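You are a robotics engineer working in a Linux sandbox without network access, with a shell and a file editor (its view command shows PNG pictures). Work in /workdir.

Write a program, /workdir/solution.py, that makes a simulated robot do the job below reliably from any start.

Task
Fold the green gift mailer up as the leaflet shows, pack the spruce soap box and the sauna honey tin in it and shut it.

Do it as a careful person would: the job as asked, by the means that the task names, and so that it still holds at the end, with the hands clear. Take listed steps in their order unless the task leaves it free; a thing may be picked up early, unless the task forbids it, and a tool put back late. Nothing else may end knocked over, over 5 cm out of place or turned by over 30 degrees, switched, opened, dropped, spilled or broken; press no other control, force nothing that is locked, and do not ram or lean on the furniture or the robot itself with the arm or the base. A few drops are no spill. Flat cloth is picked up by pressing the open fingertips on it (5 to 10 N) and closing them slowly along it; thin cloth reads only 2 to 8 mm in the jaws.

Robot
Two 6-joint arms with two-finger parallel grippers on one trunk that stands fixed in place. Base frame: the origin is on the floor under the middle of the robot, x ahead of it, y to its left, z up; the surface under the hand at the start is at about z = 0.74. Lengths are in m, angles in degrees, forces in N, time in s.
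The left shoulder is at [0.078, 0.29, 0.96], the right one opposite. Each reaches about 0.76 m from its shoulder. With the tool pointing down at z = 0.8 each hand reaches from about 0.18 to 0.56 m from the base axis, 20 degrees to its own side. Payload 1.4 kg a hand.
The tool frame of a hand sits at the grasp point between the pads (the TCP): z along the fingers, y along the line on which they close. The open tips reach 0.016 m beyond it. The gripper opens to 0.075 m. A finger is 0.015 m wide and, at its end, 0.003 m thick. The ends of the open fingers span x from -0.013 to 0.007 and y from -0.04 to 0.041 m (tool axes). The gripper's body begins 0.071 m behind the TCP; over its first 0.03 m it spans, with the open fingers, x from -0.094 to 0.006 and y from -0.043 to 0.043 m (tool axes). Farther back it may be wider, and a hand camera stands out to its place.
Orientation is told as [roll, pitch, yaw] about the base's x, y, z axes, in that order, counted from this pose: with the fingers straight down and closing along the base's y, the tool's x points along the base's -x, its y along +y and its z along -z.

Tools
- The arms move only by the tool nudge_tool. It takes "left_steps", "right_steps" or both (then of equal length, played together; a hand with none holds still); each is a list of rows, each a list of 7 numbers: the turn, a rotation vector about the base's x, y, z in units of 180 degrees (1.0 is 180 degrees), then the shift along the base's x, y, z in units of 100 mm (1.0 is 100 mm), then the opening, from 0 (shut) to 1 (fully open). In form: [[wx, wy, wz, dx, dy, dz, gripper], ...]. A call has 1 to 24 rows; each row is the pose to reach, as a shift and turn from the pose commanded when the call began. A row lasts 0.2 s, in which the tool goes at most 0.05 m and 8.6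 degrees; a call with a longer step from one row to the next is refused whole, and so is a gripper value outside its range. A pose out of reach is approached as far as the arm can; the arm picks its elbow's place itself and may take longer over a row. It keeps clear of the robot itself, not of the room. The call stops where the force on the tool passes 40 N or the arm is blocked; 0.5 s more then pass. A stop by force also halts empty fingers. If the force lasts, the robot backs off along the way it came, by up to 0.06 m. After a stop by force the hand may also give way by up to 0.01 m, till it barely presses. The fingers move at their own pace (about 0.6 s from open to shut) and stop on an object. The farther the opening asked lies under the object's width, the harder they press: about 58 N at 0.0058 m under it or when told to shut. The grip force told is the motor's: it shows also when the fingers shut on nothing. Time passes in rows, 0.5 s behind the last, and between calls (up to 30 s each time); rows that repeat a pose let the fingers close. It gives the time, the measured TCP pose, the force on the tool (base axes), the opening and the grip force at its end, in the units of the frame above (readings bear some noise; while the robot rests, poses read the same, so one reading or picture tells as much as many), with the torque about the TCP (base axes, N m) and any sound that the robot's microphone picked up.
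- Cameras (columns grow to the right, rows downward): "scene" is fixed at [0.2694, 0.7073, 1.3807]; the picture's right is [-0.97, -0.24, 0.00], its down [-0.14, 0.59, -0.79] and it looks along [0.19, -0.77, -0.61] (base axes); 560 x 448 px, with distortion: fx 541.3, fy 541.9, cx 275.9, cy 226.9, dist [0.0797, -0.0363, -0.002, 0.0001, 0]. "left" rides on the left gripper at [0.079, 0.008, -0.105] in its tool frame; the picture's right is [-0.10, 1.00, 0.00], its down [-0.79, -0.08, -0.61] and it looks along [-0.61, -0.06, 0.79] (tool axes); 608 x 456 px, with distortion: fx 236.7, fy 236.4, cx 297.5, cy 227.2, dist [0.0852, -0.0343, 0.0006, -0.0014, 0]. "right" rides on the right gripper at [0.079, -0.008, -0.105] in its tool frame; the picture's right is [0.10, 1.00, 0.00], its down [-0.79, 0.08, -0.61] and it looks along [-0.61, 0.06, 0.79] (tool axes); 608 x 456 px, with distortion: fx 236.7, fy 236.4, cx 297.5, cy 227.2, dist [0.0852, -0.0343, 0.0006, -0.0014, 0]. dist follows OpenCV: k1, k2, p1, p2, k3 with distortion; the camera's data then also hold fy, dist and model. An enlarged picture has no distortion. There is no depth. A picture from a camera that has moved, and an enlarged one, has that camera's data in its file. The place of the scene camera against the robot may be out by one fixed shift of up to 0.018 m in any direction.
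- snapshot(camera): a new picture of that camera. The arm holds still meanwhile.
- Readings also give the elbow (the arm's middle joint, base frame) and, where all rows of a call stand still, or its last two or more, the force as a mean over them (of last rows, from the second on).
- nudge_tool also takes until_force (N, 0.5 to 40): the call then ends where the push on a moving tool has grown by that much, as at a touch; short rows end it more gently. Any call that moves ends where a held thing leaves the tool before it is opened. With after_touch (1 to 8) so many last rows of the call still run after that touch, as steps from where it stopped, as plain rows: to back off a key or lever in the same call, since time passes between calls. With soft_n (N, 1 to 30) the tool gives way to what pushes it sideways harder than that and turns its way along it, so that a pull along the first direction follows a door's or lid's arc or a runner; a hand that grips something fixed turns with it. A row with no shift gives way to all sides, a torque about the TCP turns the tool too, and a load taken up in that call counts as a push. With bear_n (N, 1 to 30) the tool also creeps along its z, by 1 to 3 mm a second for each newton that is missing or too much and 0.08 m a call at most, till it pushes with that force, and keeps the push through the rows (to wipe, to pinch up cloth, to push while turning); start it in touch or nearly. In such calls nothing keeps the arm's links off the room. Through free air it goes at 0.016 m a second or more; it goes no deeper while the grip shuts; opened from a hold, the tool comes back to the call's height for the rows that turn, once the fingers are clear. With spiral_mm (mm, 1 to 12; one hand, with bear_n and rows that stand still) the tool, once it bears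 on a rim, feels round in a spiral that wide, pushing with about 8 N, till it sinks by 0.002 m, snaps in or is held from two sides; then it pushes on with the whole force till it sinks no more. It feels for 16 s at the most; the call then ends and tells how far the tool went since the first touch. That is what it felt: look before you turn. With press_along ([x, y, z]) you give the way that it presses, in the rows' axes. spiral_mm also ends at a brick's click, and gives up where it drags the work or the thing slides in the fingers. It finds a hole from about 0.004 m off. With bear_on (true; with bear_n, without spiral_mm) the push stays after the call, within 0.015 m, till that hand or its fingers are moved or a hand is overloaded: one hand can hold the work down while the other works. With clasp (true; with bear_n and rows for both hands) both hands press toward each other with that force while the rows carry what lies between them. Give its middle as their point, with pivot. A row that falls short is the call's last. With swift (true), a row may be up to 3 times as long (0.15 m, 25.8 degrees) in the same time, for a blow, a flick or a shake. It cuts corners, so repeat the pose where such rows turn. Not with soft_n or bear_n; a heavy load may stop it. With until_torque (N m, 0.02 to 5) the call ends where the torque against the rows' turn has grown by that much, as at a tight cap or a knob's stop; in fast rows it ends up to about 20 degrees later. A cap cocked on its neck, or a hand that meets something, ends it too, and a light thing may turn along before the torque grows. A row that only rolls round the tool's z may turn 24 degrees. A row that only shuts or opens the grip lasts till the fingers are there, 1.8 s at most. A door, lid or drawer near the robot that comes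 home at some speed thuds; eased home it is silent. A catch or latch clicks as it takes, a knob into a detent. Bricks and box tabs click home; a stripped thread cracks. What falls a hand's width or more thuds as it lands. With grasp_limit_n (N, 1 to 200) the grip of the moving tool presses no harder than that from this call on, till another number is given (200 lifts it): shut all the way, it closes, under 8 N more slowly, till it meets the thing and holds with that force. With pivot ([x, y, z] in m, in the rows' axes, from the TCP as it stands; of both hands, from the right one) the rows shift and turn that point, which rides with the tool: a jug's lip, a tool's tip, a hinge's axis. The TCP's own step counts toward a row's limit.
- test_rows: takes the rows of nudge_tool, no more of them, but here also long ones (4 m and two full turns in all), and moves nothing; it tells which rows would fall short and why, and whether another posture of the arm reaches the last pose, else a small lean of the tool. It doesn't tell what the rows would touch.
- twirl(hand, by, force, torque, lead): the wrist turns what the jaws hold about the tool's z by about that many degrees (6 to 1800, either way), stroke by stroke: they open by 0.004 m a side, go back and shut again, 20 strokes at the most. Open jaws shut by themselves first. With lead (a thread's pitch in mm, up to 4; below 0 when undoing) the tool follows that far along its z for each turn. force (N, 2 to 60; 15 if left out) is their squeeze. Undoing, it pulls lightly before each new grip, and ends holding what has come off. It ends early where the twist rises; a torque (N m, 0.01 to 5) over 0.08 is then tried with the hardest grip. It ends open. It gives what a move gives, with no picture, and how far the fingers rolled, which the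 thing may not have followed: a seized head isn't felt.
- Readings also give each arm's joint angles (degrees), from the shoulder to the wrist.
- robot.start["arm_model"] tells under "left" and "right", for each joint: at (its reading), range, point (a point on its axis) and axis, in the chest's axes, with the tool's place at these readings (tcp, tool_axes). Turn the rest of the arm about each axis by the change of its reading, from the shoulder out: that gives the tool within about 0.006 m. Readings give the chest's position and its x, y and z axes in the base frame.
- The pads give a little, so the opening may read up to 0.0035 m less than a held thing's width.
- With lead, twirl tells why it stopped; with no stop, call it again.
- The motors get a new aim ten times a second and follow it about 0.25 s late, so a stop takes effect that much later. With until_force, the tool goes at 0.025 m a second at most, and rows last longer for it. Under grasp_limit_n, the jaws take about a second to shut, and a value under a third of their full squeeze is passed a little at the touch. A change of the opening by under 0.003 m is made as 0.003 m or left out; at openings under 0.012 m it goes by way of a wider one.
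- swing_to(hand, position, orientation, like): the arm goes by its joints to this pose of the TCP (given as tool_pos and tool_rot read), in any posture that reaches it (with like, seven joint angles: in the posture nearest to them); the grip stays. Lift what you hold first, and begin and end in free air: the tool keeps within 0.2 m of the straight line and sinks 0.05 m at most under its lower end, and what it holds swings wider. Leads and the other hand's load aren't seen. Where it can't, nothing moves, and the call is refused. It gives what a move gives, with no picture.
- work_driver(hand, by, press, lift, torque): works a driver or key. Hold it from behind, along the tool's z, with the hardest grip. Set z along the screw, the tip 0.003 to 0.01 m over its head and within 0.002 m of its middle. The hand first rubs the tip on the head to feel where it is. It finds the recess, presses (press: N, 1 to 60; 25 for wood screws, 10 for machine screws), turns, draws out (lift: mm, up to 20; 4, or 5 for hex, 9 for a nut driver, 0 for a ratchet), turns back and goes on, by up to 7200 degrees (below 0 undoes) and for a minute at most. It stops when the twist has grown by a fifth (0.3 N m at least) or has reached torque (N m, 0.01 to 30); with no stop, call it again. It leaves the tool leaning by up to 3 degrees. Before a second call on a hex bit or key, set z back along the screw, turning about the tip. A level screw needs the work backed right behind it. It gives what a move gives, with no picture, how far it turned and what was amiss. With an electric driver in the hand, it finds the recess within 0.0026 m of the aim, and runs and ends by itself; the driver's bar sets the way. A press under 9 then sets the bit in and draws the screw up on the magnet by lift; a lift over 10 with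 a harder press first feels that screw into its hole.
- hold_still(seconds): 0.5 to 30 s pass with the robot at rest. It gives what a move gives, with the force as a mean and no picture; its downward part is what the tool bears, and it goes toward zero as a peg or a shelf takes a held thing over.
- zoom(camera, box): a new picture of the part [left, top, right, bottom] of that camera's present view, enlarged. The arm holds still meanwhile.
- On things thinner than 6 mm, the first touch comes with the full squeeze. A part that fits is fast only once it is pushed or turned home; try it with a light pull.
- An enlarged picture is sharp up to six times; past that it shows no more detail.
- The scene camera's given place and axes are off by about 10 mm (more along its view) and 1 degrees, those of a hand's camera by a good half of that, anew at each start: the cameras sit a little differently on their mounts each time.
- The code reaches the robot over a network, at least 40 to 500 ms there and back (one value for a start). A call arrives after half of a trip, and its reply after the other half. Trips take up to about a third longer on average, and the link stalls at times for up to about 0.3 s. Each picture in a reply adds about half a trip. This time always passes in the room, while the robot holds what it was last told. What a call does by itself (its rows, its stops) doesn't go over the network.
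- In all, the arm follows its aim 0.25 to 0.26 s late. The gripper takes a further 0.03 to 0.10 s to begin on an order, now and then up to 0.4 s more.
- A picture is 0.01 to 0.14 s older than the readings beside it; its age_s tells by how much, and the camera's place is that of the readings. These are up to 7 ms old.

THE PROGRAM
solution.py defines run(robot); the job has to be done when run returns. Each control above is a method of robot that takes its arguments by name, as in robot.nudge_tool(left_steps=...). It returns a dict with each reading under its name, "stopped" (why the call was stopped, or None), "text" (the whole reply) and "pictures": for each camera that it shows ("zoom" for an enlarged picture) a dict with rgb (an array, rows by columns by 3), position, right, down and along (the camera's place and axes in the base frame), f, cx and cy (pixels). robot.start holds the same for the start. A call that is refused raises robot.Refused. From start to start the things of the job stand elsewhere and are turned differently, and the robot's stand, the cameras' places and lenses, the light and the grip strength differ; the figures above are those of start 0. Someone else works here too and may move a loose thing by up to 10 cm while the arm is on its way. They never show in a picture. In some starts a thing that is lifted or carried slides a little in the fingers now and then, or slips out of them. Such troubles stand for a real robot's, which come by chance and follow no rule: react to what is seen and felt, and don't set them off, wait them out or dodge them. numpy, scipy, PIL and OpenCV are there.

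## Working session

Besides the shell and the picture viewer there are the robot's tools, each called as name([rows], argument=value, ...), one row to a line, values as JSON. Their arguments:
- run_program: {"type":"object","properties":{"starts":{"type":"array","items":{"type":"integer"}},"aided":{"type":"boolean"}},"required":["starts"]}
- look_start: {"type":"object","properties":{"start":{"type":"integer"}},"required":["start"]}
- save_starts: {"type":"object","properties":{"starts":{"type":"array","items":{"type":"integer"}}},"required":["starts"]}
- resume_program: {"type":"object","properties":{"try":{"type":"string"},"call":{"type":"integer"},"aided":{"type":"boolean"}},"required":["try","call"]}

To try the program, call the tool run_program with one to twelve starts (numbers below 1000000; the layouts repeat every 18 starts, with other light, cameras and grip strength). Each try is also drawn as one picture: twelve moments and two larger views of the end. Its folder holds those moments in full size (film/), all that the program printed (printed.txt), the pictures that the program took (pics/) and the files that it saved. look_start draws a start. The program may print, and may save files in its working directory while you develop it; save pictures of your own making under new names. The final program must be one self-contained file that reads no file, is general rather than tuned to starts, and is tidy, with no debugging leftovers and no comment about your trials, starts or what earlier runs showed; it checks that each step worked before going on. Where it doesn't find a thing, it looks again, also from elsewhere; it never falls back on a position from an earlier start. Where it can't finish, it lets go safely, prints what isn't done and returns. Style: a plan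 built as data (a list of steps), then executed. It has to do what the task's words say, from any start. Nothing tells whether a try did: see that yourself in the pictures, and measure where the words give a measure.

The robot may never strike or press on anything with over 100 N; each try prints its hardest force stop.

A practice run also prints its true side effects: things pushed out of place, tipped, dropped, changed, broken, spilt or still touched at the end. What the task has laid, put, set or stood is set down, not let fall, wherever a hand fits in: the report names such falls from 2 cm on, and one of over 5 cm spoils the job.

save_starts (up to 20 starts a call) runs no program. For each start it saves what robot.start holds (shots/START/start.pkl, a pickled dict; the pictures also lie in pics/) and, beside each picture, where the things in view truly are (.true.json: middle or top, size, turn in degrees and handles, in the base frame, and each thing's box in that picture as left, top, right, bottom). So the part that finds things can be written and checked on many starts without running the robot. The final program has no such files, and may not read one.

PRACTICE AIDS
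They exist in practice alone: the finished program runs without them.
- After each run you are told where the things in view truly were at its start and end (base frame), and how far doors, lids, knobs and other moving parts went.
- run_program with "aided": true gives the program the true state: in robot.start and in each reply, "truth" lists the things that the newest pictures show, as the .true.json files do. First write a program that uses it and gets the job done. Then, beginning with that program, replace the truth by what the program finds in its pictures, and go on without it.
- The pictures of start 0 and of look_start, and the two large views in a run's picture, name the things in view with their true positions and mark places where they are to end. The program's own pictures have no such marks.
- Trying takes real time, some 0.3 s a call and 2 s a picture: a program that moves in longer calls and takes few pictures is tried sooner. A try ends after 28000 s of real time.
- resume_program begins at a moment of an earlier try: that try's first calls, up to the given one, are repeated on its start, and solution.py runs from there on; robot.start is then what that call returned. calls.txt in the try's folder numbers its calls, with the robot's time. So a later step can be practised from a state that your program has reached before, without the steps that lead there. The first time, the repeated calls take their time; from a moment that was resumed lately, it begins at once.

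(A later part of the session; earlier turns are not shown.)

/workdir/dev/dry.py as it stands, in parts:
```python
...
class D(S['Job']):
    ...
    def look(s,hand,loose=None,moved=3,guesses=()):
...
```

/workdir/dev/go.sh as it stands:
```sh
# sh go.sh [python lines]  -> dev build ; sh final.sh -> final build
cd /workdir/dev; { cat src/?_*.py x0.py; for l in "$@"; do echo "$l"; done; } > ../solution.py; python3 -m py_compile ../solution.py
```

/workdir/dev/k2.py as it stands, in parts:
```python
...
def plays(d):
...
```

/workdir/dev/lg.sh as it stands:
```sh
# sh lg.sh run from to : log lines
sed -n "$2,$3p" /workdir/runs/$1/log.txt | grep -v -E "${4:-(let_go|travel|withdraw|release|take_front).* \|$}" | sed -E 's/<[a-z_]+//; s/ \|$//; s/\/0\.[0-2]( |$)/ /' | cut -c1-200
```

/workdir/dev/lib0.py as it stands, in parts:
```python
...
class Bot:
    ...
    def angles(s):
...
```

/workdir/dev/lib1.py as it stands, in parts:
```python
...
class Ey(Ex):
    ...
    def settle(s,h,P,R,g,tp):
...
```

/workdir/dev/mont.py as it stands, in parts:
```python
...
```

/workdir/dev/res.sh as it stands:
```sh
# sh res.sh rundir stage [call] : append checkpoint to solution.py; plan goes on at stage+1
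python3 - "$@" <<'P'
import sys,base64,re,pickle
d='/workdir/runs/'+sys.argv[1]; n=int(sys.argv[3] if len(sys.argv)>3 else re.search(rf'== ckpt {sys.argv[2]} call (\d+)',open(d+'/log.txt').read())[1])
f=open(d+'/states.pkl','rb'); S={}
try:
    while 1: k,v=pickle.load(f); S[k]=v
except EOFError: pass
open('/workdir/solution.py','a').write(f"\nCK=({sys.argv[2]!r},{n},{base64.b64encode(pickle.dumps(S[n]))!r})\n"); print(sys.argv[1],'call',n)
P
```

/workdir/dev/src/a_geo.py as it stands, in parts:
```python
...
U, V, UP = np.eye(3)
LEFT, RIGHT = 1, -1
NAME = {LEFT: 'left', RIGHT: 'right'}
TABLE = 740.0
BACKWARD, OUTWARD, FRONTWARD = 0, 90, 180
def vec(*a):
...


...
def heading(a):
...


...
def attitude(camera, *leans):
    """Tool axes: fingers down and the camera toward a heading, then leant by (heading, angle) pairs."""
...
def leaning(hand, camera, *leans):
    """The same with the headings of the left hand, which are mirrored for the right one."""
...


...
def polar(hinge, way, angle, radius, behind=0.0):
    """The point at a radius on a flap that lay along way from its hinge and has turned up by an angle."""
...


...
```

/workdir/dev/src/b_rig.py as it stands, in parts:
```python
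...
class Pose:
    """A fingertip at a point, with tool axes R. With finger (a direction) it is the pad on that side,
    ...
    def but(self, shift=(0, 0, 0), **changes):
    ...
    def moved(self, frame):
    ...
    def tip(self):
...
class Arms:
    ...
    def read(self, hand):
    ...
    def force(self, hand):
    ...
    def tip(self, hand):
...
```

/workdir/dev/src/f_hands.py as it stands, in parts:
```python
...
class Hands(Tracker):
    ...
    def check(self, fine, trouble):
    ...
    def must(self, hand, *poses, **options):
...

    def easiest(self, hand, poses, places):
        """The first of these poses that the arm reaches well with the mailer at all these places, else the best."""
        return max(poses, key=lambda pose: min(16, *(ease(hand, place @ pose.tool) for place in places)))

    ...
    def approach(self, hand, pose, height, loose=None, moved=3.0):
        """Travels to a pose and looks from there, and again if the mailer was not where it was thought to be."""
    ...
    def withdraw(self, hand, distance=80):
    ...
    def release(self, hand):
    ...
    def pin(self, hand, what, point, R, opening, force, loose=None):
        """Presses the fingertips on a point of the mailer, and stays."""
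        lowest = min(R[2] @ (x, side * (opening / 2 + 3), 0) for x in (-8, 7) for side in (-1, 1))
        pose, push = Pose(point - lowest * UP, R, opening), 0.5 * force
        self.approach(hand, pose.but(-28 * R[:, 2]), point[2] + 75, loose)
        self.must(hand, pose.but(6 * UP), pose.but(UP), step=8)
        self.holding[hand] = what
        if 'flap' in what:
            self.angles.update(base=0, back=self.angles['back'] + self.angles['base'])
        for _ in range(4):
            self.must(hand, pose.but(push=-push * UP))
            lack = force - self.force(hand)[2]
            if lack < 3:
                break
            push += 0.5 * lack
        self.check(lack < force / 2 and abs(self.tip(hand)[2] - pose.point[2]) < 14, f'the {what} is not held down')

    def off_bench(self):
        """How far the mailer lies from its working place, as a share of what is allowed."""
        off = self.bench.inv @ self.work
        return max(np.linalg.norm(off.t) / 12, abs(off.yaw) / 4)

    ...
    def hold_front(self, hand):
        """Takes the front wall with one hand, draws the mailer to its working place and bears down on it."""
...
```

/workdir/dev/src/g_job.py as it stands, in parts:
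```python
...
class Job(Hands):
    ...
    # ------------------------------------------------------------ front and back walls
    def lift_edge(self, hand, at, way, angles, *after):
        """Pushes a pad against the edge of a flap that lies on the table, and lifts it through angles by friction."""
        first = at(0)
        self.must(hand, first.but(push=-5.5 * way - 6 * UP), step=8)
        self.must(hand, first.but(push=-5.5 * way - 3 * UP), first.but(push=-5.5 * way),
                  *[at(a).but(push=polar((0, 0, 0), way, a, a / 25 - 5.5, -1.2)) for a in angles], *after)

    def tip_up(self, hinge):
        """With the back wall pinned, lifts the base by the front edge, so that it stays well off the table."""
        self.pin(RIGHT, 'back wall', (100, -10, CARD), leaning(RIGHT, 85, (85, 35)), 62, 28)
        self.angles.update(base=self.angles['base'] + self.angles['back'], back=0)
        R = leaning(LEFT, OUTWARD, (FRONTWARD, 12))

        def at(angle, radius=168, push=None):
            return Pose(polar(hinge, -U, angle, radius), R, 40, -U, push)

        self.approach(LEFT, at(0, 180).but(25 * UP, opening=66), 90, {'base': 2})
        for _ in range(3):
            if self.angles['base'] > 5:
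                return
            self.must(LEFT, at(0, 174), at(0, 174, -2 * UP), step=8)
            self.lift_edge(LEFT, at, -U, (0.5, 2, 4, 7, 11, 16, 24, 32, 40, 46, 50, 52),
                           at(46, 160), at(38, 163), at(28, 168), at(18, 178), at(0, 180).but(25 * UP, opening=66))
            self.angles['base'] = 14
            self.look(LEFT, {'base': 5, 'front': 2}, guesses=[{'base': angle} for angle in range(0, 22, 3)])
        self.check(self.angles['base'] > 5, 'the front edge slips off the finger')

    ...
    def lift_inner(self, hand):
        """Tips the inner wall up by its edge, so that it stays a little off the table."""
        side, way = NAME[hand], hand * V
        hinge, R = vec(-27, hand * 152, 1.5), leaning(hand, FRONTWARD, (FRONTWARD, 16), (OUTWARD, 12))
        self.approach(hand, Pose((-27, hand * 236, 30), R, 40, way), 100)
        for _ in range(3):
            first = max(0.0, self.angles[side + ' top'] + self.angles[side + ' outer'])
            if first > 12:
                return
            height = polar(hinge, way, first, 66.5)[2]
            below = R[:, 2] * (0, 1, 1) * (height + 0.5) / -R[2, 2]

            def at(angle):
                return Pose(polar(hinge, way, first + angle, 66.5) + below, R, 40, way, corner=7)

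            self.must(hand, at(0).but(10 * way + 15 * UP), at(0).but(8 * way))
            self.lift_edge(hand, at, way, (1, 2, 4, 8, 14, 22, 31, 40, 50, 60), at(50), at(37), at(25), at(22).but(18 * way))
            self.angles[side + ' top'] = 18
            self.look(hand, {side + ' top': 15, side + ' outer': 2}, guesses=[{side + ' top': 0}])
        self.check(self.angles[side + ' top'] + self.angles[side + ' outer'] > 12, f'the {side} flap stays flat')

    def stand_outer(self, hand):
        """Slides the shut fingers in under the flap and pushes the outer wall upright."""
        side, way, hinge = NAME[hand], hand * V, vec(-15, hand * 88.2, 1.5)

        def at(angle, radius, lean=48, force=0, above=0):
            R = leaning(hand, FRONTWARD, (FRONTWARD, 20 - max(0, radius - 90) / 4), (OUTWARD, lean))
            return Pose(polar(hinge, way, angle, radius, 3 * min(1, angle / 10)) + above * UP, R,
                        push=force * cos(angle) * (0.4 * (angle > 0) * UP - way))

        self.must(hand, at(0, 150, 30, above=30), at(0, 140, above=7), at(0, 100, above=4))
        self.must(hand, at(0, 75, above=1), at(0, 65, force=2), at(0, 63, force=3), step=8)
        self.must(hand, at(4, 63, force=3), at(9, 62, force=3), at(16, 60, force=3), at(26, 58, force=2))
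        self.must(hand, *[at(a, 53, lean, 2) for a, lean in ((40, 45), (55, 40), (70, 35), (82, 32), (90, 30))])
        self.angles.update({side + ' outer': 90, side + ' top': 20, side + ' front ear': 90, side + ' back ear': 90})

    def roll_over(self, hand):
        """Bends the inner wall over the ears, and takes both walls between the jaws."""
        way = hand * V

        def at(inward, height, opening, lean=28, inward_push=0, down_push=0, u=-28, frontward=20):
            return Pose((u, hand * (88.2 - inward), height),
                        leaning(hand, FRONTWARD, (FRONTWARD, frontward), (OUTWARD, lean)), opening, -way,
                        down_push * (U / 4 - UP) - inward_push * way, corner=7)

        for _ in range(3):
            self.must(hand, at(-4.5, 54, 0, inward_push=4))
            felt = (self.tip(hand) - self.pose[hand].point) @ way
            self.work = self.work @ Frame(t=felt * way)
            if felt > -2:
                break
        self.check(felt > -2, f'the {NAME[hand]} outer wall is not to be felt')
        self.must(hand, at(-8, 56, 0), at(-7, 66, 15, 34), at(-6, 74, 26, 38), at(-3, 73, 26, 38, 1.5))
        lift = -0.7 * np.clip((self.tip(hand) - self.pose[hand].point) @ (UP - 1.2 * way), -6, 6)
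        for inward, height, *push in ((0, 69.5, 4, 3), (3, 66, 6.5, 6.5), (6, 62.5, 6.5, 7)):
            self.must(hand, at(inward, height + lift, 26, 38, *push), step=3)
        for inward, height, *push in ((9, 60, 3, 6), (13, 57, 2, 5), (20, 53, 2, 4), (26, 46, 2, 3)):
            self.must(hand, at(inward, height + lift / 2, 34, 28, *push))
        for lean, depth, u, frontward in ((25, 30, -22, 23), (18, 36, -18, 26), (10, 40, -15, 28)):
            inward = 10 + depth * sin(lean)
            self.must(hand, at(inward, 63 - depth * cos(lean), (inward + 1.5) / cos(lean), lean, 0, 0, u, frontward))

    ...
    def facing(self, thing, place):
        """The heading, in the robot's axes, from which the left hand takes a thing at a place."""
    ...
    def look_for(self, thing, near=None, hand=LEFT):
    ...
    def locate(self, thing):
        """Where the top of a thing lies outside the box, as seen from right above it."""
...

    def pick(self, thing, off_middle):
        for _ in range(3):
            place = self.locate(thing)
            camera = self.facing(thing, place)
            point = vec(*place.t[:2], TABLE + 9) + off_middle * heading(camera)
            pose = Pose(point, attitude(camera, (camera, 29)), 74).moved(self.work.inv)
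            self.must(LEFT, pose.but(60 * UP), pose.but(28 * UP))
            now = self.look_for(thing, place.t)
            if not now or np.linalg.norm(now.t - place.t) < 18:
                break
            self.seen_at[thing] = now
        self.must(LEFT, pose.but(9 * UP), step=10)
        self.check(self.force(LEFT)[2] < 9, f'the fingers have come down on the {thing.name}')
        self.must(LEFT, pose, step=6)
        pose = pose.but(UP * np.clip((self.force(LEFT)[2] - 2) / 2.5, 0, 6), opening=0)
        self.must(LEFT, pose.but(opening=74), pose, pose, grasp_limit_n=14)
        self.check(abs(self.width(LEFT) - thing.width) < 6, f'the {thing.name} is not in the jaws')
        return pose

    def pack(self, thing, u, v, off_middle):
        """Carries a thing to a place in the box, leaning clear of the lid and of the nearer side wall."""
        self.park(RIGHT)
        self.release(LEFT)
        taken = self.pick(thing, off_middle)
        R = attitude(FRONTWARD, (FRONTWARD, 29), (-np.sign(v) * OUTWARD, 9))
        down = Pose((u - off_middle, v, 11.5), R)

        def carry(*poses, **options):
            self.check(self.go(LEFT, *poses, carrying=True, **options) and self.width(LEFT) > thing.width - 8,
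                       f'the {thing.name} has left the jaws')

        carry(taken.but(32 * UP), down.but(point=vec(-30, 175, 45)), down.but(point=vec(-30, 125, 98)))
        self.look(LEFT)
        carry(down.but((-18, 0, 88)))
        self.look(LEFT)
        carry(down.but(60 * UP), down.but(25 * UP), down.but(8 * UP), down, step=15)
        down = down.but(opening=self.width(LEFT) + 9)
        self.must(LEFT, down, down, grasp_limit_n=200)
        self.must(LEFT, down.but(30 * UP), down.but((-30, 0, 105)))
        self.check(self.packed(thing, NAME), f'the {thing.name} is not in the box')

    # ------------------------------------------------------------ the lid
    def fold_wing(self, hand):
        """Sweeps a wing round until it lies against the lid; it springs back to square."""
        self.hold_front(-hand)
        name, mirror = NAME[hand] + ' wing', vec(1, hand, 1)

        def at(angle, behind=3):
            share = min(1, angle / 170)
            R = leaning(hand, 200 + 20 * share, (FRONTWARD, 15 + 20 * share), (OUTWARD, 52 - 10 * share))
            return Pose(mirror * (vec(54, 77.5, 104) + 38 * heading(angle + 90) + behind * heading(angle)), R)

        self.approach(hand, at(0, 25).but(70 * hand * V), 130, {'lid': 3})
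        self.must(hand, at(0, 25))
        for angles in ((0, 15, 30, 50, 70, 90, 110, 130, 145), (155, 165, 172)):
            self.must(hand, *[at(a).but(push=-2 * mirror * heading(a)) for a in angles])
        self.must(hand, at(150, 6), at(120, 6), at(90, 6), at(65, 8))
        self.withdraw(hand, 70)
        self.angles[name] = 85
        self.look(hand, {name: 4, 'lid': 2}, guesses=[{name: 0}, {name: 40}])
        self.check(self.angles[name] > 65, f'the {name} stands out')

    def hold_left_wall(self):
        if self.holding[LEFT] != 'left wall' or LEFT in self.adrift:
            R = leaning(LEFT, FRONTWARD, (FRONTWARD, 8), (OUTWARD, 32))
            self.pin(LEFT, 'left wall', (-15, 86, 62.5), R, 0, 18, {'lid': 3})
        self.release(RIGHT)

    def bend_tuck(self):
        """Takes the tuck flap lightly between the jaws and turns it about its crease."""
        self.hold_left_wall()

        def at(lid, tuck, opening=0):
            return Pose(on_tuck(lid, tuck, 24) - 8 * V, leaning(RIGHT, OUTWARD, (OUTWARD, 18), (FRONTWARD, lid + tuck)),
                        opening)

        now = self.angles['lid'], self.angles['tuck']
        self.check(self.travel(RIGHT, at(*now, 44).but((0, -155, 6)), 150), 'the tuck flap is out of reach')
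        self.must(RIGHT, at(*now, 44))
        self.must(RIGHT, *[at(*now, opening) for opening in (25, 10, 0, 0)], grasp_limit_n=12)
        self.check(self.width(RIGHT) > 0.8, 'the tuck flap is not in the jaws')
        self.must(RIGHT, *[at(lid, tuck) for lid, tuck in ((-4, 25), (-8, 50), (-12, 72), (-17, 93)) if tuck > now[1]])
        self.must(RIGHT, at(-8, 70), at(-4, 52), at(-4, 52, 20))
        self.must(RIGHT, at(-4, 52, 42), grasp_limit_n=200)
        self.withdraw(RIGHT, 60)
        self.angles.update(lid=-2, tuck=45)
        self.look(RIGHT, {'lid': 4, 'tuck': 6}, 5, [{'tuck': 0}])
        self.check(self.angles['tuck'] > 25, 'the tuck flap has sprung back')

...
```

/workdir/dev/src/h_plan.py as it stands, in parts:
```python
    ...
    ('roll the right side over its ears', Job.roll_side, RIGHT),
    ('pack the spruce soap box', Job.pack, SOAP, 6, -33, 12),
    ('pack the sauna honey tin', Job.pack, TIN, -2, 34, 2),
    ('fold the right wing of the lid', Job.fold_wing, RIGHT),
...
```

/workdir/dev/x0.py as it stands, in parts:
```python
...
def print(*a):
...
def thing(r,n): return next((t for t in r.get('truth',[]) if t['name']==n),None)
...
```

```bash
cd /workdir/dev; sh lg.sh 075_start8 296 335 "let_go|release" | cut -c1-250; echo; sh lg.sh 075_start0 293 393 "let_go|release|take_front|withdraw"
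```

```text
325 seat_tabs r -15,-87,21 e0,-2,0 F1,0,-3 g30 
326 withdraw r -45,-83,83 e3,2,0 F2,1,0 g30 
== ckpt 15 call 326 t=399.0 roll the right side over its ears | B=88 F=92 lbe=89 lfe=89 li=100 lo=90 lt=80 L=1 rbe=89 rfe=90 ri=100 ro=89 rt=80 411,-89,1,-7,0
327 travel r -22,-181,136 e-2,-1,1 F-4,0,0 g70 
330 travel l -131,213,107 e1,3,2 F-3,1,0 g74 
331  find spruce 282,151,140 290,154,-40
   ! stopped in row 5 (left hand): the force on the tool passed its limit at 53 N (the readings are from after the stop) (hand on the r []
332 pick l -174,241,38 e-14,11,1 F4,-1,3 g74 
Trouble in the step "pack the spruce soap box": the left arm did not get through its move.
   ! None ["row 4 (row 4: the arm would meet the robot's body; short by 0.004 m and 0.0 degrees)"]
339 travel r -19,-181,134 e1,-1,-1 F0,0,1 g70 
340 travel r -20,-180,135 e0,0,0 F0,0,0 g70 
341 travel l -140,217,101 e-4,2,-4 F-1,0,0 g74 
342 travel l -141,218,105 e-5,2,0 F-2,2,0 g74 
343  find spruce 281,150,139 290,154,-40
344 pick l -180,239,35 e-19,10,-2 F4,-4,28 g74 
345  find spruce 285,148,139 290,154,-40
   ! stopped in row 2 (left hand): the force on the tool passed its limit at 49 N (the readings are from after the stop) (hand on the r []
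346 pick l -179,241,33 e-18,12,15 F7,-5,12 g74 
Trouble in the step "pack the spruce soap box": the left arm did not get through its move.
353 travel r -24,-180,136 e-4,0,1 F0,0,2 g70 
354 travel r -18,-179,133 e2,1,-2 F-3,0,0 g70 
355 travel l -135,211,104 e2,-2,-1 F-1,1,1 g74 
356 travel l -142,217,106 e-5,3,1 F-2,2,0 g74 
357  find spruce 281,151,139 290,154,-40
358 pick l -179,240,37 e-19,11,0 F3,-3,22 g74 
359  find spruce 286,147,140 290,154,-40
   ! stopped in row 2 (left hand): the force on the tool passed its limit at 62 N (the readings are from after the stop) (hand on the r []
360 pick l -179,243,34 e-19,13,16 F6,-4,12 g74 
Trouble in the step "pack the spruce soap box": the left arm did not get through its move.

323 seat_tabs r -16,-84,20 e-1,1,0 F0,0,-2 g30 
== ckpt 15 call 324 t=452.9 roll the right side over its ears | B=90 F=92 lbe=90 lfe=90 li=100 lo=90 lt=80 L=0 rbe=89 rfe=88 ri=101 ro=90 rt=80 405,-102,1,-10,0
325 travel r -18,-179,134 e2,1,-1 F-3,0,0 g70 
326 travel r -24,-180,136 e-4,0,1 F-2,0,-1 g70 
329 travel l -62,305,102 e-2,0,-3 F-4,1,1 g74 
330 travel l -62,307,105 e-2,2,0 F-3,1,-1 g74 
331  find spruce 381,236,121 392,233,121
332 pick l -86,339,35 e-7,3,-2 F0,-1,1 g74 
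333  find spruce 377,244,121 392,233,121
334 pick l -81,337,16 e-2,2,-2 F0,-1,2 g74 
335 pick l -80,338,7 e-1,2,-2 F1,1,2 g74 
336 pick l -79,338,7 e0,2,-2 F-2,-1,0 g50/14.5
   ! stopped in row 5 (left hand): the held thing left the tool; the commanded pose is now the measured one []
337 pack l -58,262,43 e-28,137,-55 F0,0,0 g27 | SOAP(399,229,12,128,0)
Trouble in the step "pack the spruce soap box": the spruce soap box has left the jaws.
344 travel r -24,-181,135 e-4,-1,0 F0,0,1 g70 
345 travel r -17,-180,133 e3,0,-2 F-1,0,-1 g70 
346 travel l -59,312,105 e2,-2,0 F-3,1,-1 g74 
347 travel l -65,318,105 e-3,4,0 F-2,0,0 g74 
348  find spruce 389,233,128 399,229,128
349 pick l -81,335,35 e-9,2,-2 F0,0,1 g74 
350  find spruce 384,240,129 399,229,128
351 pick l -75,335,17 e-3,2,-1 F-1,-1,1 g74 
352 pick l -75,335,9 e-3,2,0 F-1,-1,2 g74 
353 pick l -73,334,8 e-1,1,-1 F-1,0,1 g50/15.9
354 pack l -28,124,98 e2,-1,0 F0,-1,-2 g50/15.5 | SOAP(411,22,101,171,10)
355  look l 0.83 d-3,-5,1 W403,-94,-9
356 pack l -26,-33,100 e-2,0,1 F-4,2,0 g50/16.1 | SOAP(388,-128,103,171,10)
357  look l 0.73 d-2,5,1 W404,-98,-9
358 pack l -11,-28,13 e-5,5,1 F-3,0,7 g50/16.1 | SOAP(406,-131,15,171,9)
359 pack l -8,-30,12 e-2,3,0 F-4,4,2 g59 | SOAP(406,-132,11,172,0)
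360 pack l -38,-30,115 e-2,3,-2 F1,-2,-2 g59 
361 travel l -16,42,130 e-4,2,0 F0,0,0 g74 
362  look l 0.90 d-2,-3,-2 W406,-96,-10
364  find spruce 399,-131,-5 406,-132,172
== ckpt 16 call 364 t=509.2 pack the spruce soap box | B=90 F=92 lbe=90 lfe=90 li=100 lo=90 lt=80 L=0 rbe=89 rfe=88 ri=101 ro=90 rt=80 405,-102,1,-10,0
365 travel r -14,-180,134 e6,0,-1 F-3,0,-1 g70 
366 travel l -141,255,105 e-1,2,0 F3,-1,0 g74 
367  find sauna  301,193,-20 309,191,111
368 pick l -165,272,34 e-12,3,-3 F0,0,0 g74 
369  find sauna  304,190,22 309,191,111
370 pick l -159,271,17 e-6,2,-1 F0,-1,1 g74 
371 pick l -157,271,8 e-4,2,-1 F0,-1,2 g74 
372 pick l -154,270,9 e-1,1,0 F1,0,0 g53/11.9
373 pack l -28,123,101 e2,-2,3 F-3,2,0 g53/12.0 | TIN(407,23,105,152,8)
374  look l 0.74 d6,3,1 W402,-98,-9
375 pack l -26,34,99 e-4,0,0 F-3,4,-1 g53/12.0 | TIN(387,-66,102,152,9)
376  look l 0.80 d-3,1,1 W404,-99,-9
377 pack l -7,39,13 e-3,5,1 F-1,0,3 g53/11.8 | TIN(410,-65,15,152,10)
378 pack l -7,39,12 e-3,5,1 F-5,5,4 g61 | TIN(410,-65,11,152,0)
379 pack l -35,34,114 e-1,0,-3 F0,0,-1 g62 
380 travel l -15,43,130 e-3,3,0 F-4,4,0 g74 
381  look l 0.88 d-2,-3,-2 W406,-97,-9
383  find sauna  404,-62,-2 410,-65,152
== ckpt 17 call 383 t=535.9 pack the sauna honey tin | B=90 F=92 lbe=90 lfe=90 li=100 lo=90 lt=80 L=0 rbe=89 rfe=88 ri=101 ro=90 rt=80 405,-102,1,-10,0
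384 travel l -59,77,79 e-4,5,-1 F0,1,0 g42 
385  look l 1.08 d5,7,1 W403,-101,-8 B=88/89
389 hold_front l -57,35,32 e-2,3,-4 F-2,3,23 g2/58.0
390 travel r 79,-185,103 e0,1,-1 F-1,0,1 g0/42.7
391  look r 0.79 d4,4,2 W403,-102,-9 L=3/-1
393 fold_wing r 77,-115,102 e-2,0,-2 F3,-1,-2 g0/42.2
394 fold_wing r 30,-48,100 e1,0,-4 F-4,-2,2 g0/42.8 | L=-3 rw=142
395 fold_wing r 50,-41,102 e4,-1,-2 F-5,-1,2 g0/42.8 | B=88 L=-6 rw=172
396 fold_wing r 33,-103,103 e10,-2,-1 F-2,1,1 g0/42.6 | rw=89
398  look r 0.80 d2,-3,0 W403,-99,-10 rw=85/89 L=1/-2
== ckpt 18 call 399 t=556.5 fold the right wing of the lid | B=88 F=92 lbe=90 lfe=90 li=100 lo=90 lt=80 L=-2 rbe=89 rfe=88 ri=101 ro=90 rt=80 rw=89 405,-102,1,-10,0
402 travel l -23,182,135 e-3,2,0 F-3,0,1 g70 
403 travel r -53,-73,78 e2,-1,-2 F0,0,0 g42 
404  look r 0.87 d0,1,1 W402,-99,-9 B=89/89
408 hold_front r -53,-34,30 e2,-2,-4 F-3,-4,28 g2/57.6
409 travel l 74,187,103 e-5,2,-1 F0,0,2 g0/39.1
410  look l 0.95 d0,-6,2 W406,-98,-7 L=2/-1
412 fold_wing l 72,117,103 e-7,2,-1 F5,-1,-2 g0/38.8
413 fold_wing l 21,47,104 e-9,-1,0 F-6,2,2 g0/39.1 | lw=114 L=-8
414 fold_wing l 37,37,106 e-9,-3,2 F-7,0,1 g0/39.5 | B=84 lw=129 L=-14
415 fold_wing l 23,104,103 e0,3,-1 F-3,0,2 g0/39.1 | B=88 lw=39
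417  look l 0.94 d-2,5,-2 W407,-102,-8 lw=85/50 L=2/-1
== ckpt 19 call 418 t=585.2 fold the left wing of the lid | B=88 F=92 lbe=90 lfe=90 li=100 lo=90 lt=80 lw=50 L=-1 rbe=89 rfe=88 ri=101 ro=90 rt=80 rw=89 409,-104,1,-10,0
419 travel l -25,104,88 e-6,3,0 F0,0,1 g0/39.4
420  look l 0.79 d-1,-2,1 W406,-101,-9 L=0/nan
422 pin l -17,89,66 e-2,3,0 F-1,0,3 g0/39.1 | lw=62
423 pin l -21,103,46 e-6,17,-19 F-1,0,1 g0/38.8
424 pin l -28,123,26 e-13,37,-39 F-1,1,2 g0/38.8
425 pin l -33,140,12 e-18,54,-53 F-1,0,1 g0/39.3
426 pin l -39,157,-1 e-24,71,-66 F3,-1,7 g0/39.6
Trouble in the step "fold the tuck flap": the left wall is not held down.
```

```bash
cd /workdir/dev; python3 - <<'E'
import pickle
f=open('../runs/075_start8/plays.pkl','rb')
try:
    while 1:
        p=pickle.load(f)
        if p[0] in(332,346): print(p[2]['stopped'],p[2]['left_tool_pos'],p[2]['left_tool_rot'],p[2]['left_joint angles'])
except EOFError: pass
E
ls ../runs/075_start8/t*.png; python3 mont.py 2 560 ../runs/075_start8/t346.png $(ls ../runs/075_start0/t4*.png | head -1)
```

```text
stopped in row 5 (left hand): the force on the tool passed its limit at 53 N (the readings are from after the stop) (hand on the robot's body); the commanded pose is now the measured one [0.2683, 0.1722, 0.7948] [4.0, -25.8, -41.2] [33.2, -0.7, 0.0, 154.8, -0.2, 90.5, -7.2]
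stopped in row 2 (left hand): the force on the tool passed its limit at 49 N (the readings are from after the stop) (hand on the robot's body); the commanded pose is now the measured one [0.2636, 0.1728, 0.7891] [4.1, -23.7, -43.3] [33.7, 1.0, 0.0, 154.3, 0.7, 90.2, -8.9]
../runs/075_start8/t071.png
../runs/075_start8/t075.png
../runs/075_start8/t219.png
../runs/075_start8/t224.png
../runs/075_start8/t237.png
../runs/075_start8/t242.png
../runs/075_start8/t332.png
../runs/075_start8/t337.png
../runs/075_start8/t346.png
../runs/075_start8/t351.png
../runs/075_start8/t360.png
../runs/075_start8/t365.png
```

View /workdir/v/m.png

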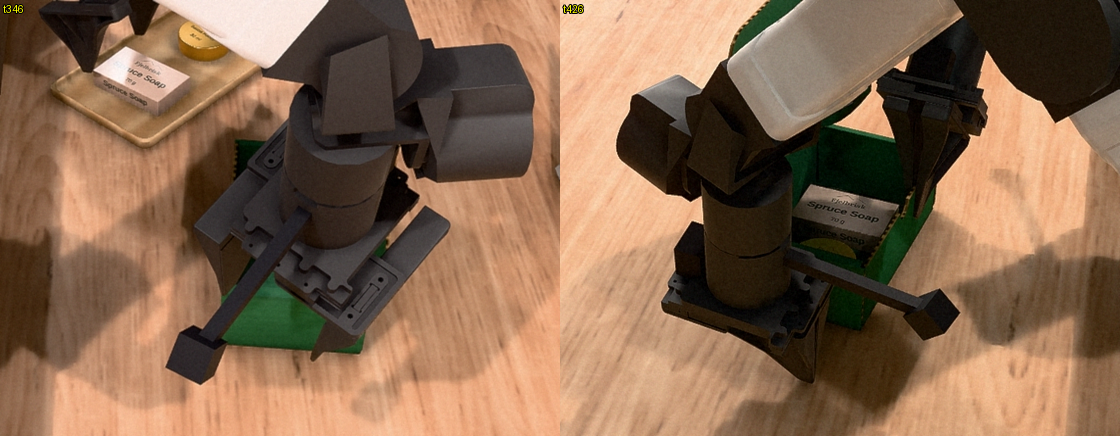

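```bash
cd /workdir/dev; a=$(grep -n "== ckpt 17" ../runs/075_start1/log.txt | cut -d: -f1); sh lg.sh 075_start1 $((a+1)) 351 "let_go|release|take_front|withdraw|ckpt"; echo; a=$(grep -n "== ckpt 15" ../runs/075_start12/log.txt | cut -d: -f1); sh lg.sh 075_start12 $((a+1)) 393 "let_go|release|take_front|withdraw|travel|ckpt"
```

```text
310 travel l -57,73,77 e-2,1,-2 F0,0,1 g42 
311  look l 0.96 d4,5,1 W399,-105,-10 B=88/90
315 hold_front l -53,32,31 e2,0,-4 F-1,3,23 g2/56.3
316 travel r 72,-185,105 e-7,1,1 F0,0,1 g0/42.7
317  look r 0.83 d1,5,1 W401,-108,-11 L=2/-1
319 fold_wing r 70,-115,105 e-9,0,1 F2,-1,-3 g0/43.5
320 fold_wing r 20,-45,104 e-10,3,0 F-5,-1,2 g0/42.4 | L=-7 rw=124
321 fold_wing r 36,-36,105 e-10,5,1 F-6,1,1 g0/43.1 | B=85 L=-12 rw=140
322 fold_wing r 22,-101,104 e-1,0,0 F-3,-1,1 g0/43.3 | B=87 rw=51
324  look r 0.80 d-1,-2,-1 W401,-107,-10 rw=85/57 L=-0/-1 | B=89
328 travel l -21,179,135 e-1,-1,0 F-4,1,-1 g70 
329 travel r -60,-74,80 e-5,-2,0 F-1,0,1 g42 
330  look r 0.80 d1,-1,0 W400,-106,-10 B=89/89
334 hold_front r -60,-34,32 e-5,-2,-3 F-2,-2,26 g2/56.2
335 travel l 76,185,103 e-3,-1,-1 F0,0,1 g0/39.1
336  look l 1.14 d7,-6,1 W402,-106,-7 L=1/-1
338 fold_wing l 71,113,103 e-8,-3,-1 F4,-1,-1 g0/39.2
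339 fold_wing l 26,46,104 e-4,-2,0 F-4,2,2 g0/40.0 | lw=140 L=-4
340 fold_wing l 45,40,104 e0,0,0 F-5,2,1 g0/38.6 | lw=171
341 fold_wing l 27,101,105 e4,1,1 F-3,0,1 g0/39.9 | lw=88 L=-1
343  look l 0.89 d1,2,-1 W401,-107,-8 lw=85/88 L=0/-1
345 travel l -23,100,87 e-4,0,-1 F0,0,0 g0/39.2
346  look l 0.88 d0,-3,0 W399,-105,-9 L=-2/-1
348 pin l -17,86,65 e-2,0,-1 F-2,1,4 g0/39.6
349 pin l -17,87,61 e-2,1,-4 F-1,1,17 g0/39.4
352 travel r 55,-144,197 e-3,-1,1 F-3,-1,-1 g43 
353 bend_tuck r 54,13,192 e-4,1,1 F-4,-3,-1 g43 
354 bend_tuck r 52,11,190 e-5,-1,0 F-5,-3,0 g3/10.1 | L=1
355 bend_tuck r 56,10,169 e-5,-2,1 F-3,-2,4 g3/9.5 | B=87 L=-10 T=90
356 bend_tuck r 40,12,184 e-3,0,2 F-1,0,-1 g20 | B=89 L=-1 T=45 M(403,-96,0,-6,0)
357 bend_tuck r 40,12,183 e-4,0,1 F-2,-2,-1 g42 
359  look r 1.07 d1,2,2 W398,-106,-9 L=-1/-1 T=45/45
361 shut r 36,16,202 e-5,-4,1 F3,1,1 g42 
362 shut r -1,21,124 e41,1,41 F-6,-6,19 g43/5.9 | B=87 L=18 ri=95 rt=85 T=127
363 shut r -26,22,87 e22,2,21 F-1,0,2 g42/0.3 | B=89 L=13 T=141
364 shut r -62,18,70 e-6,-2,-1 F1,2,-2 g42 | L=7 T=71
365 shut r -72,17,68 e-8,-3,-4 F2,2,-1 g42 
366 shut r -78,14,52 e-12,-6,-6 F0,-1,3 g42 
367 shut r -80,11,35 e-14,-9,-9 F-1,1,2 g42 
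368 shut r -81,12,29 e-15,-8,-11 F-1,1,4 g42/0.9
371 travel l -23,179,133 e-3,-1,-2 F-4,1,0 g70 
372 travel r -26,-181,136 e-6,-1,1 F-3,0,-1 g70 
373  look r 0.95 d-2,1,-2 W400,-108,-8 L=8/7
Trouble in the step "shut the lid": the lid has not stayed shut.

291  find spruce 509,344,66 525,338,-114
292 pick l -11,439,36 e-3,-2,-1 F-1,0,1 g73 
293  find spruce 507,338,66 525,338,-114
294 pick l -7,441,18 e1,-1,0 F1,0,2 g73 
295 pick l -6,441,10 e2,0,1 F0,0,2 g73 
296 pick l -7,441,7 e1,0,-3 F-3,0,0 g50/16.3
297 pack l -23,123,99 e7,-2,1 F1,-1,-3 g50/16.2 | SOAP(436,20,102,165,9)
298  look l 0.66 d-3,1,-1 W411,-99,-14
299 pack l -26,-34,101 e-2,-1,1 F-5,5,0 g50/15.6 | SOAP(397,-132,105,166,8)
300  look l 0.74 d-1,0,1 W412,-99,-14
301 pack l -5,-31,11 e1,2,0 F0,0,0 g50/15.7 | SOAP(420,-134,16,165,7)
302 pack l -3,-33,12 e3,0,0 F-2,1,2 g59 | SOAP(420,-137,11,165,0)
303 pack l -32,-37,117 e4,-4,0 F4,-3,1 g59 
305  look l 1.01 d-3,-3,-1 W415,-98,-14
307  find spruce 397,-131,170 420,-137,165
310  find sauna  589,301,26 607,294,-124
311 pick l 65,429,35 e-6,0,-2 F0,0,1 g74 
312  find sauna  583,303,28 607,294,-124
313 pick l 71,430,18 e0,1,0 F-1,-1,2 g74 
314 pick l 72,430,9 e1,1,0 F-1,0,2 g74 
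315 pick l 72,431,9 e1,2,0 F-3,-1,1 g53/12.9
316 pack l -26,122,99 e4,-3,1 F-1,0,-2 g53/12.4 | TIN(431,23,97,-139,9)
317  look l 0.69 d6,2,0 W412,-98,-13
318 pack l -19,31,101 e3,-3,1 F-4,3,0 g53/12.5 | TIN(410,-69,100,-138,9)
319  look l 0.89 d-2,1,2 W413,-100,-14
320 pack l -3,37,15 e1,3,4 F-2,1,8 g53/13.3 | TIN(429,-67,15,-139,10)
321 pack l -2,36,13 e2,2,1 F-5,5,3 g61 | TIN(429,-67,11,-139,0)
322 pack l -30,32,118 e4,-2,1 F4,-3,0 g62 
324  look l 1.00 d-1,-2,-1 W414,-99,-14
326  find sauna  419,-65,-1 429,-67,-139
328  look l 1.07 d3,3,1 W412,-100,-13 B=89/89
332 hold_front l -50,31,35 e5,-1,1 F4,-1,1 g2/54.3 | M(409,-97,1,-10,1) SOAP(413,-131,12,169,1)
333 hold_front l -52,34,30 e3,2,-4 F0,3,23 g2/55.0
335  look r 0.83 d-4,3,3 W404,-97,-10 L=3/-0 | TIN(418,-61,11,-134,0)
337 fold_wing r 80,-119,103 e1,-4,-1 F3,0,-1 g0/42.6
338 fold_wing r 30,-54,103 e0,-5,-1 F-4,-2,1 g0/42.5 | L=-3 rw=139
339 fold_wing r 46,-47,101 e0,-6,-3 F-5,-2,2 g0/41.9 | L=-5 rw=167
340 fold_wing r 26,-107,102 e3,-6,-2 F-2,0,1 g0/42.4 | rw=86
342  look r 0.85 d2,-3,0 W402,-94,-10 rw=86/86 L=-0/-2
348  look r 0.94 d-1,2,1 W402,-95,-10 B=89/89
352 hold_front r -54,-39,31 e1,-7,-3 F-2,-2,26 g2/55.3
354  look l 0.97 d-8,1,1 W409,-99,-9 L=1/-1
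356 fold_wing l 75,116,105 e-4,0,1 F1,-1,0 g0/38.8
357 fold_wing l 32,49,104 e2,1,0 F-4,3,1 g0/39.2 | lw=144 L=-4
358 fold_wing l 49,42,104 e3,1,0 F-6,2,2 g0/39.6 | B=88 lw=172
359 fold_wing l 28,102,105 e5,1,1 F-3,1,1 g0/39.0 | lw=89
361  look l 1.12 d2,1,-1 W407,-100,-10 lw=85/89 L=-1/nan
364  look l 1.04 d-1,-3,1 W406,-98,-11 L=-2/nan
366 pin l -13,86,67 e2,0,1 F0,1,2 g0/39.2
367 pin l -14,87,62 e1,1,-3 F1,1,18 g0/39.2
371 bend_tuck r 59,10,190 e1,-2,0 F-4,-4,-1 g43 
372 bend_tuck r 56,8,190 e-2,-4,-1 F4,3,4 g3/13.9
373 bend_tuck r 63,6,169 e2,-6,1 F-2,0,4 g3/14.2 | L=-12 T=94
374 bend_tuck r 45,8,182 e2,-4,0 F0,0,-2 g20 | L=-1 T=43 M(416,-100,0,-11,0)
375 bend_tuck r 45,8,181 e1,-4,-1 F-1,1,-3 g42 
377  look r 0.85 d-1,5,0 W406,-102,-13 L=0/-1 T=42/43
379 shut r 41,12,199 e2,-8,-2 F4,3,1 g42 
380 shut r -35,12,85 e7,-8,2 F-2,-1,4 g42/1.0 | B=90 L=50 rw=88 T=121
381 shut r -35,13,73 e13,-7,7 F-2,-1,5 g42/2.1 | L=56 T=123
382 shut r -51,15,73 e5,-5,2 F2,2,0 g42/2.2 | L=62 T=108
383 shut r -59,15,72 e5,-5,0 F4,3,0 g42/2.0 | L=64 T=105
384 shut r -65,14,56 e1,-6,-2 F0,-1,4 g42 | L=76 T=101
385 shut r -68,13,39 e-2,-7,-5 F1,0,4 g42/1.1 | L=89 T=91
386 shut r -68,12,33 e-2,-8,-7 F-2,-1,9 g42/2.5 | L=92 T=88
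391  look r 0.71 d3,-6,1 W407,-98,-13 L=92/nan
DONE
```

```bash
cd /workdir/runs; for s in 0 1 8 12; do echo "# $s"; grep -E "roll_over|seat_tabs|SOUND" 075_start$s/log.txt | sed -E 's/<[a-z_]+//; s/roll_over/ro/; s/seat_tabs/st/; s/ [lr][bf]e=[0-9]+//g; s/ M\(.*\)//' | awk '{k=$2; if(k=="ro"){n++; if(n<=7) printf "%s %s %s %s %s %s;", $3,$4,$5,$6,$9,$10} else if(k=="st"){ m++; if(m==2){printf "\n   PINCH %s %s %s %s %s", $4,$5,$6,$9,$10}; if($7=="g30"||$7=="g29"||$7=="g31"){print " n="m; n=0;m=0}}}'; done
```

```text
# 0
l -27,92,54 e1,0,0 F6,4,-2  ;l -28,91,72 e0,0,-1 F3,2,0 lt=9 ;l -28,88,70 e0,0,0 F-3,5,5 li=19 lt=18;l -28,83,66 e0,-2,-1 F-3,7,8 li=21 lt=48;l -27,78,63 e1,-4,-1 F-2,3,6 lt=72 ;l -25,74,60 e3,-5,0 F1,-1,2 lt=79 ;l -26,76,54 e2,0,-3 F-2,2,5 lt=96 ;
   PINCH -17,89,25 e-2,4,-5 F6,-2,-5 li=112 lt=68# 1
l -27,91,53 e1,-2,-1 F2,4,-2  ;l -30,92,54 e-2,0,0 F1,6,1  ;l -29,91,70 e-1,0,-3 F4,1,-1 lt=13 ;l -29,89,69 e-1,1,-3 F-4,7,3 lt=19 ;l -29,85,64 e-1,-1,-4 F-8,10,8 li=15 lt=48;l -29,83,61 e-1,1,-4 F-4,9,10 lt=74 ;l -24,74,62 e4,-5,1 F-4,2,4 li=18 ;
   PINCH -17,89,26 e-2,4,-4 F4,-4,-2 li=111 lt=69# 8
l -27,91,56 e1,-2,2 F4,4,-2 F=92 lo=90;l -26,93,73 e2,2,0 F3,1,0  ;l -26,88,72 e2,0,0 F-3,6,4 li=21 lt=13;l -26,84,69 e2,-1,1 F-1,6,8 li=27 lt=29;l -26,80,64 e2,-2,0 F-3,5,7 lt=62 ;l -24,75,61 e4,-5,0 F0,0,3 lt=77 ;l -24,75,57 e4,0,-1 F0,0,5 lt=90 ;
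   PINCH -14,89,27 e1,4,-3 F2,0,-5 li=110 lt=70# 12
l -27,89,54 e1,-3,0 F5,4,-2  ;l -27,92,54 e1,-1,0 F1,7,-2  ;l -30,94,69 e-2,3,-4 F4,2,-1  ;l -31,92,68 e-3,4,-6 F-4,7,4 lt=12 ;l -32,89,66 e-4,4,-5 F-7,14,14 lt=23 ;l -16,88,65 e12,5,-2 F-1,12,13 lt=30 ;l -12,85,63 e16,6,1 F1,8,10 lt=67 ;
   PINCH -15,88,27 e0,3,-3 F7,-3,-6 li=111 lt=69
```

```bash
cd /workdir/dev; cat > ed.py <<'E'
def edit(f,*pairs):
    s=open('/workdir/dev/src/'+f).read()
    for p in pairs:
        if len(p)==2:
            assert s.count(p[0])==1,(s.count(p[0]),p[0]); s=s.replace(*p)
        else:
            i=s.index(p[0]); j=s.index(p[1],i) if p[1] else len(s); s=s[:i]+p[2]+s[j:]
    open('/workdir/dev/src/'+f,'w').write(s)
E
python3 - <<'E'
from ed import edit
edit('f_hands.py',
('''    def easiest(self, hand, poses, places):''','''    def settle(self, hand, pose):
        """Goes to a pose and makes up for what the readings show to be amiss; gives the shift that this took."""
        shift = np.zeros(3)
        self.must(hand, pose, step=15)
        for _ in range(3):
            miss = pose.point - self.tip(hand)
            if np.linalg.norm(miss) < 2:
                break
            shift = shift + 0.7 * np.clip(miss, -8, 8)
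            self.must(hand, pose.but(shift))
        return shift

    def easiest(self, hand, poses, places, enough=16):'''),
("min(16, *(ease","min(enough, *(ease"),
("        self.must(hand, pose.but(6 * UP), pose.but(UP), step=8)\n","    def off_bench",'''        if not opening:
            pose = pose.but(self.settle(hand, pose.but(7 * UP)))
        self.must(hand, pose.but(6 * UP), pose.but(UP), step=8)
        self.holding[hand] = what
        if 'flap' in what:
            self.angles.update(base=0, back=self.angles['back'] + self.angles['base'])
        for _ in range(4):
            self.must(hand, pose.but(push=-push * UP))
            self.check(abs(self.tip(hand)[2] - pose.point[2]) < 14, f'the fingers have missed the {what}')
            lack = force - self.force(hand)[2]
            if lack < 3:
                break
            push += 0.5 * lack
        self.check(lack < force / 2, f'the {what} is not held down')

'''))
edit('g_job.py',
("    def lift_edge(","    def tip_up",'''    def lift_edge(self, hand, at, way, angles, *after):
        """Slides a pad along the table against the edge of a flap, and lifts that through angles by friction."""
        for height in np.arange(1, -7, -1.5):
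            self.must(hand, at(0).but(7 * way + height * UP), step=8)
            if self.force(hand)[2] > 5:
                break
        floor, pushing = self.tip(hand)[2], at(0).but(push=-5.5 * way)
        for height in height + np.arange(0, 9, 0.9):
            self.must(hand, pushing.but(height * UP), step=8)
            if self.force(hand)[2] < 4 or self.tip(hand)[2] > floor + 2:
                break
        self.must(hand, pushing.but((height - 2.5) * UP))
        self.must(hand, pushing.but((height - 1) * UP), pushing.but(height * UP),
                  *[at(a).but(height * UP, push=polar((0, 0, 0), way, a, a / 28 - 5.5, -1.2)) for a in angles], *after)

'''),
("            self.must(LEFT, at(0, 174), at(0, 174, -2 * UP), step=8)\n",""),
("        def at(angle, radius=168, push=None):\n            return Pose(polar(hinge, -U, angle, radius), R, 40, -U, push)","        def at(angle, radius=168):\n            return Pose(polar(hinge, -U, angle, radius), R, 40, -U)"),
("            self.must(hand, at(0).but(10 * way + 15 * UP), at(0).but(8 * way))\n","            self.must(hand, at(0).but(10 * way + 15 * UP))\n"),
("(1, 2, 4, 8, 14, 22, 31, 40, 50, 60), at(50), at(37), at(25), at(22).but(18 * way))","(1, 2, 4, 8, 14, *np.linspace(22, 66 - first, 6)),\n                           *[at(a - first) for a in (52, 38, 26)], at(23 - first).but(18 * way))"),
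("            if first > 12:","            if first > 16:"),
("self.angles[side + ' outer'] > 12, f'the","self.angles[side + ' outer'] > 16, f'the"),
("        self.must(hand, at(0, 150, 30, above=30), at(0, 140, above=7)","        self.must(hand, *[at(a, 53, lean, 2)",'''        self.must(hand, at(0, 150, 30, above=30), at(0, 145, above=16))
        above = 7 + self.settle(hand, at(0, 140, above=9))[2]
        self.must(hand, at(0, 100, above=above), at(0, 75, above=above), at(0, 65, force=2, above=above - 1), step=12)
        self.must(hand, at(12, 62, force=3), at(18, 60, force=3), at(26, 58, force=2))
'''),
("    def pick(self","        self.must(LEFT, pose.but(9 * UP), step=10)",'''    def grasp(self, thing, place):
        """How to take a thing: leaning as the hand will in the box, unless that brings it too near the robot."""
        camera = self.facing(thing, place)
        return self.easiest(LEFT, [
            Pose(vec(*place.t[:2], TABLE + 9) + (0 if thing.round else lean / 3) * heading(camera),
                 attitude(camera + askew, (camera + askew, lean)), 74).moved(self.work.inv)
            for lean in (29, 22, 15, 8) for askew in ((0, -25, -50, 25) if thing.round else (0, -10, 10))], [self.work], 9)

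    def pick(self, thing):
        for _ in range(3):
            place = self.locate(thing)
            pose = self.grasp(thing, place)
            self.must(LEFT, pose.but(60 * UP), pose.but(28 * UP))
            now = self.look_for(thing, place.t)
            if not now or np.linalg.norm(now.t - place.t) < 18:
                break
            self.seen_at[thing] = now
'''),
("    def pack(self, thing, u, v, off_middle):","    def pack(self, thing, v):"),
("self.pick(thing, off_middle)","self.pick(thing)"),
("Pose((u - off_middle, v, 11.5), R)","Pose((-6, v, 11.5), R)"),
("carry(taken.but(32 * UP), down.but(point=vec(-30, 175, 45))","carry(taken.but(36 * UP), down.but(point=vec(-30, 175, 50))"),
("    def fold_wing(","    def bend_tuck",'''    def fold_wing(self, hand):
        """One finger sweeps a wing round, then the jaws squeeze it against the lid; it springs back to square."""
        self.hold_front(-hand)
        name, mirror, R = NAME[hand] + ' wing', vec(1, hand, 1), leaning(hand, OUTWARD, (OUTWARD, 54))

        def at(angle, behind=3):
            point = vec(54, 77.5, 112) + 30 * heading(angle + 90) + behind * heading(angle)
            return Pose(mirror * point, R, max(14, 72 - point[0]), -U, corner=-8)

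        self.approach(hand, at(0, 28).but(45 * hand * V), 125, {'lid': 2})
        self.must(hand, at(0, 28))
        self.must(hand, *[at(a).but(push=-2 * mirror * heading(a)) for a in (0, 20, 45, 70, 90, 110, 130, 145)])
        jaws = Pose(mirror * (53, 46, 112), R, corner=-8)
        self.must(hand, *[jaws.but(opening=opening) for opening in (28, 18, 9, 0, 0)], grasp_limit_n=12)
        self.must(hand, at(160), at(140, 6), at(115, 6), at(90, 6), at(70, 8), grasp_limit_n=200)
        self.withdraw(hand, 60)
        self.angles[name] = 88
        self.look(hand, {name: 4, 'lid': 2}, guesses=[{name: 0}, {name: 40}])
        self.check(self.angles[name] > 65, f'the {name} stands out')

    def hold_left_wall(self):
        if self.holding[LEFT] != 'left wall' or LEFT in self.adrift:
            R = leaning(LEFT, FRONTWARD, (FRONTWARD, 8), (OUTWARD, 32))
            self.pin(LEFT, 'left wall', (-15, 84.5, 62.5), R, 0, 18, {'lid': 3})
        self.release(RIGHT)

'''))
edit('h_plan.py',("SOAP, 6, -33, 12","SOAP, -35"),("TIN, -2, 34, 2","TIN, 31"))
E
python3 dry.py 396 -95 -9 0 card | grep -E "^1[45] "; python3 dry.py 385 -110 -13  | grep -E "^1[0145] "; sh go.sh; sh res.sh 075_start0 17
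```

```text
14 take_front:860<hold_front:869<fold_wing:1319 cL:front=0
14 hold_front:876<fold_wing:1319 cL:front=-0
14 approach:808<fold_wing:1326 cL:front=-0
14 fold_wing:1327 cL:front=-0
14 fold_wing:1328 cL:front=-0 cR:right wing=2
14 fold_wing:1330 cL:front=-0 cR:right wing=-1 cR:tuck=1
14 fold_wing:1331 cL:front=-0
14 withdraw:818<fold_wing:1332 cL:front=-0
15 release:823<park:791<take_front:855 cL:front=-0 cL:left inner=10
15 withdraw:818<release:825<park:791 cL:left inner=10
15 take_front:859<hold_front:869<fold_wing:1319 cR:right wing=8 cR:right top=8
15 take_front:860<hold_front:869<fold_wing:1319 cR:right inner=9 cR:front=-1
15 hold_front:876<fold_wing:1319 cR:front=-1
15 approach:808<fold_wing:1326 cR:front=-1
15 fold_wing:1327 cR:front=-1
15 fold_wing:1328 cL:left wing=3 cR:front=-1
15 fold_wing:1330 cR:front=-1 cL:lid=1 cL:left wing=-0
15 fold_wing:1331 cR:front=-1
15 withdraw:818<fold_wing:1332 cR:front=-1
10 stand_outer:1163<roll_side:1216 tL=24
10 settle:776<stand_outer:1164<roll_side:1216 tL=23
10 settle:782<stand_outer:1164<roll_side:1216 tL=21
10 stand_outer:1165<roll_side:1216 tL=24
11 approach:808<lift_inner:1136<roll_side:1215 pR=14
11 lift_edge:967<lift_inner:1148<roll_side:1215 pR=13
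11 settle:782<stand_outer:1164<roll_side:1216 pR=14
11 stand_outer:1165<roll_side:1216 pR=9
11 stand_outer:1166<roll_side:1216 pR=13
075_start0 call 383
```

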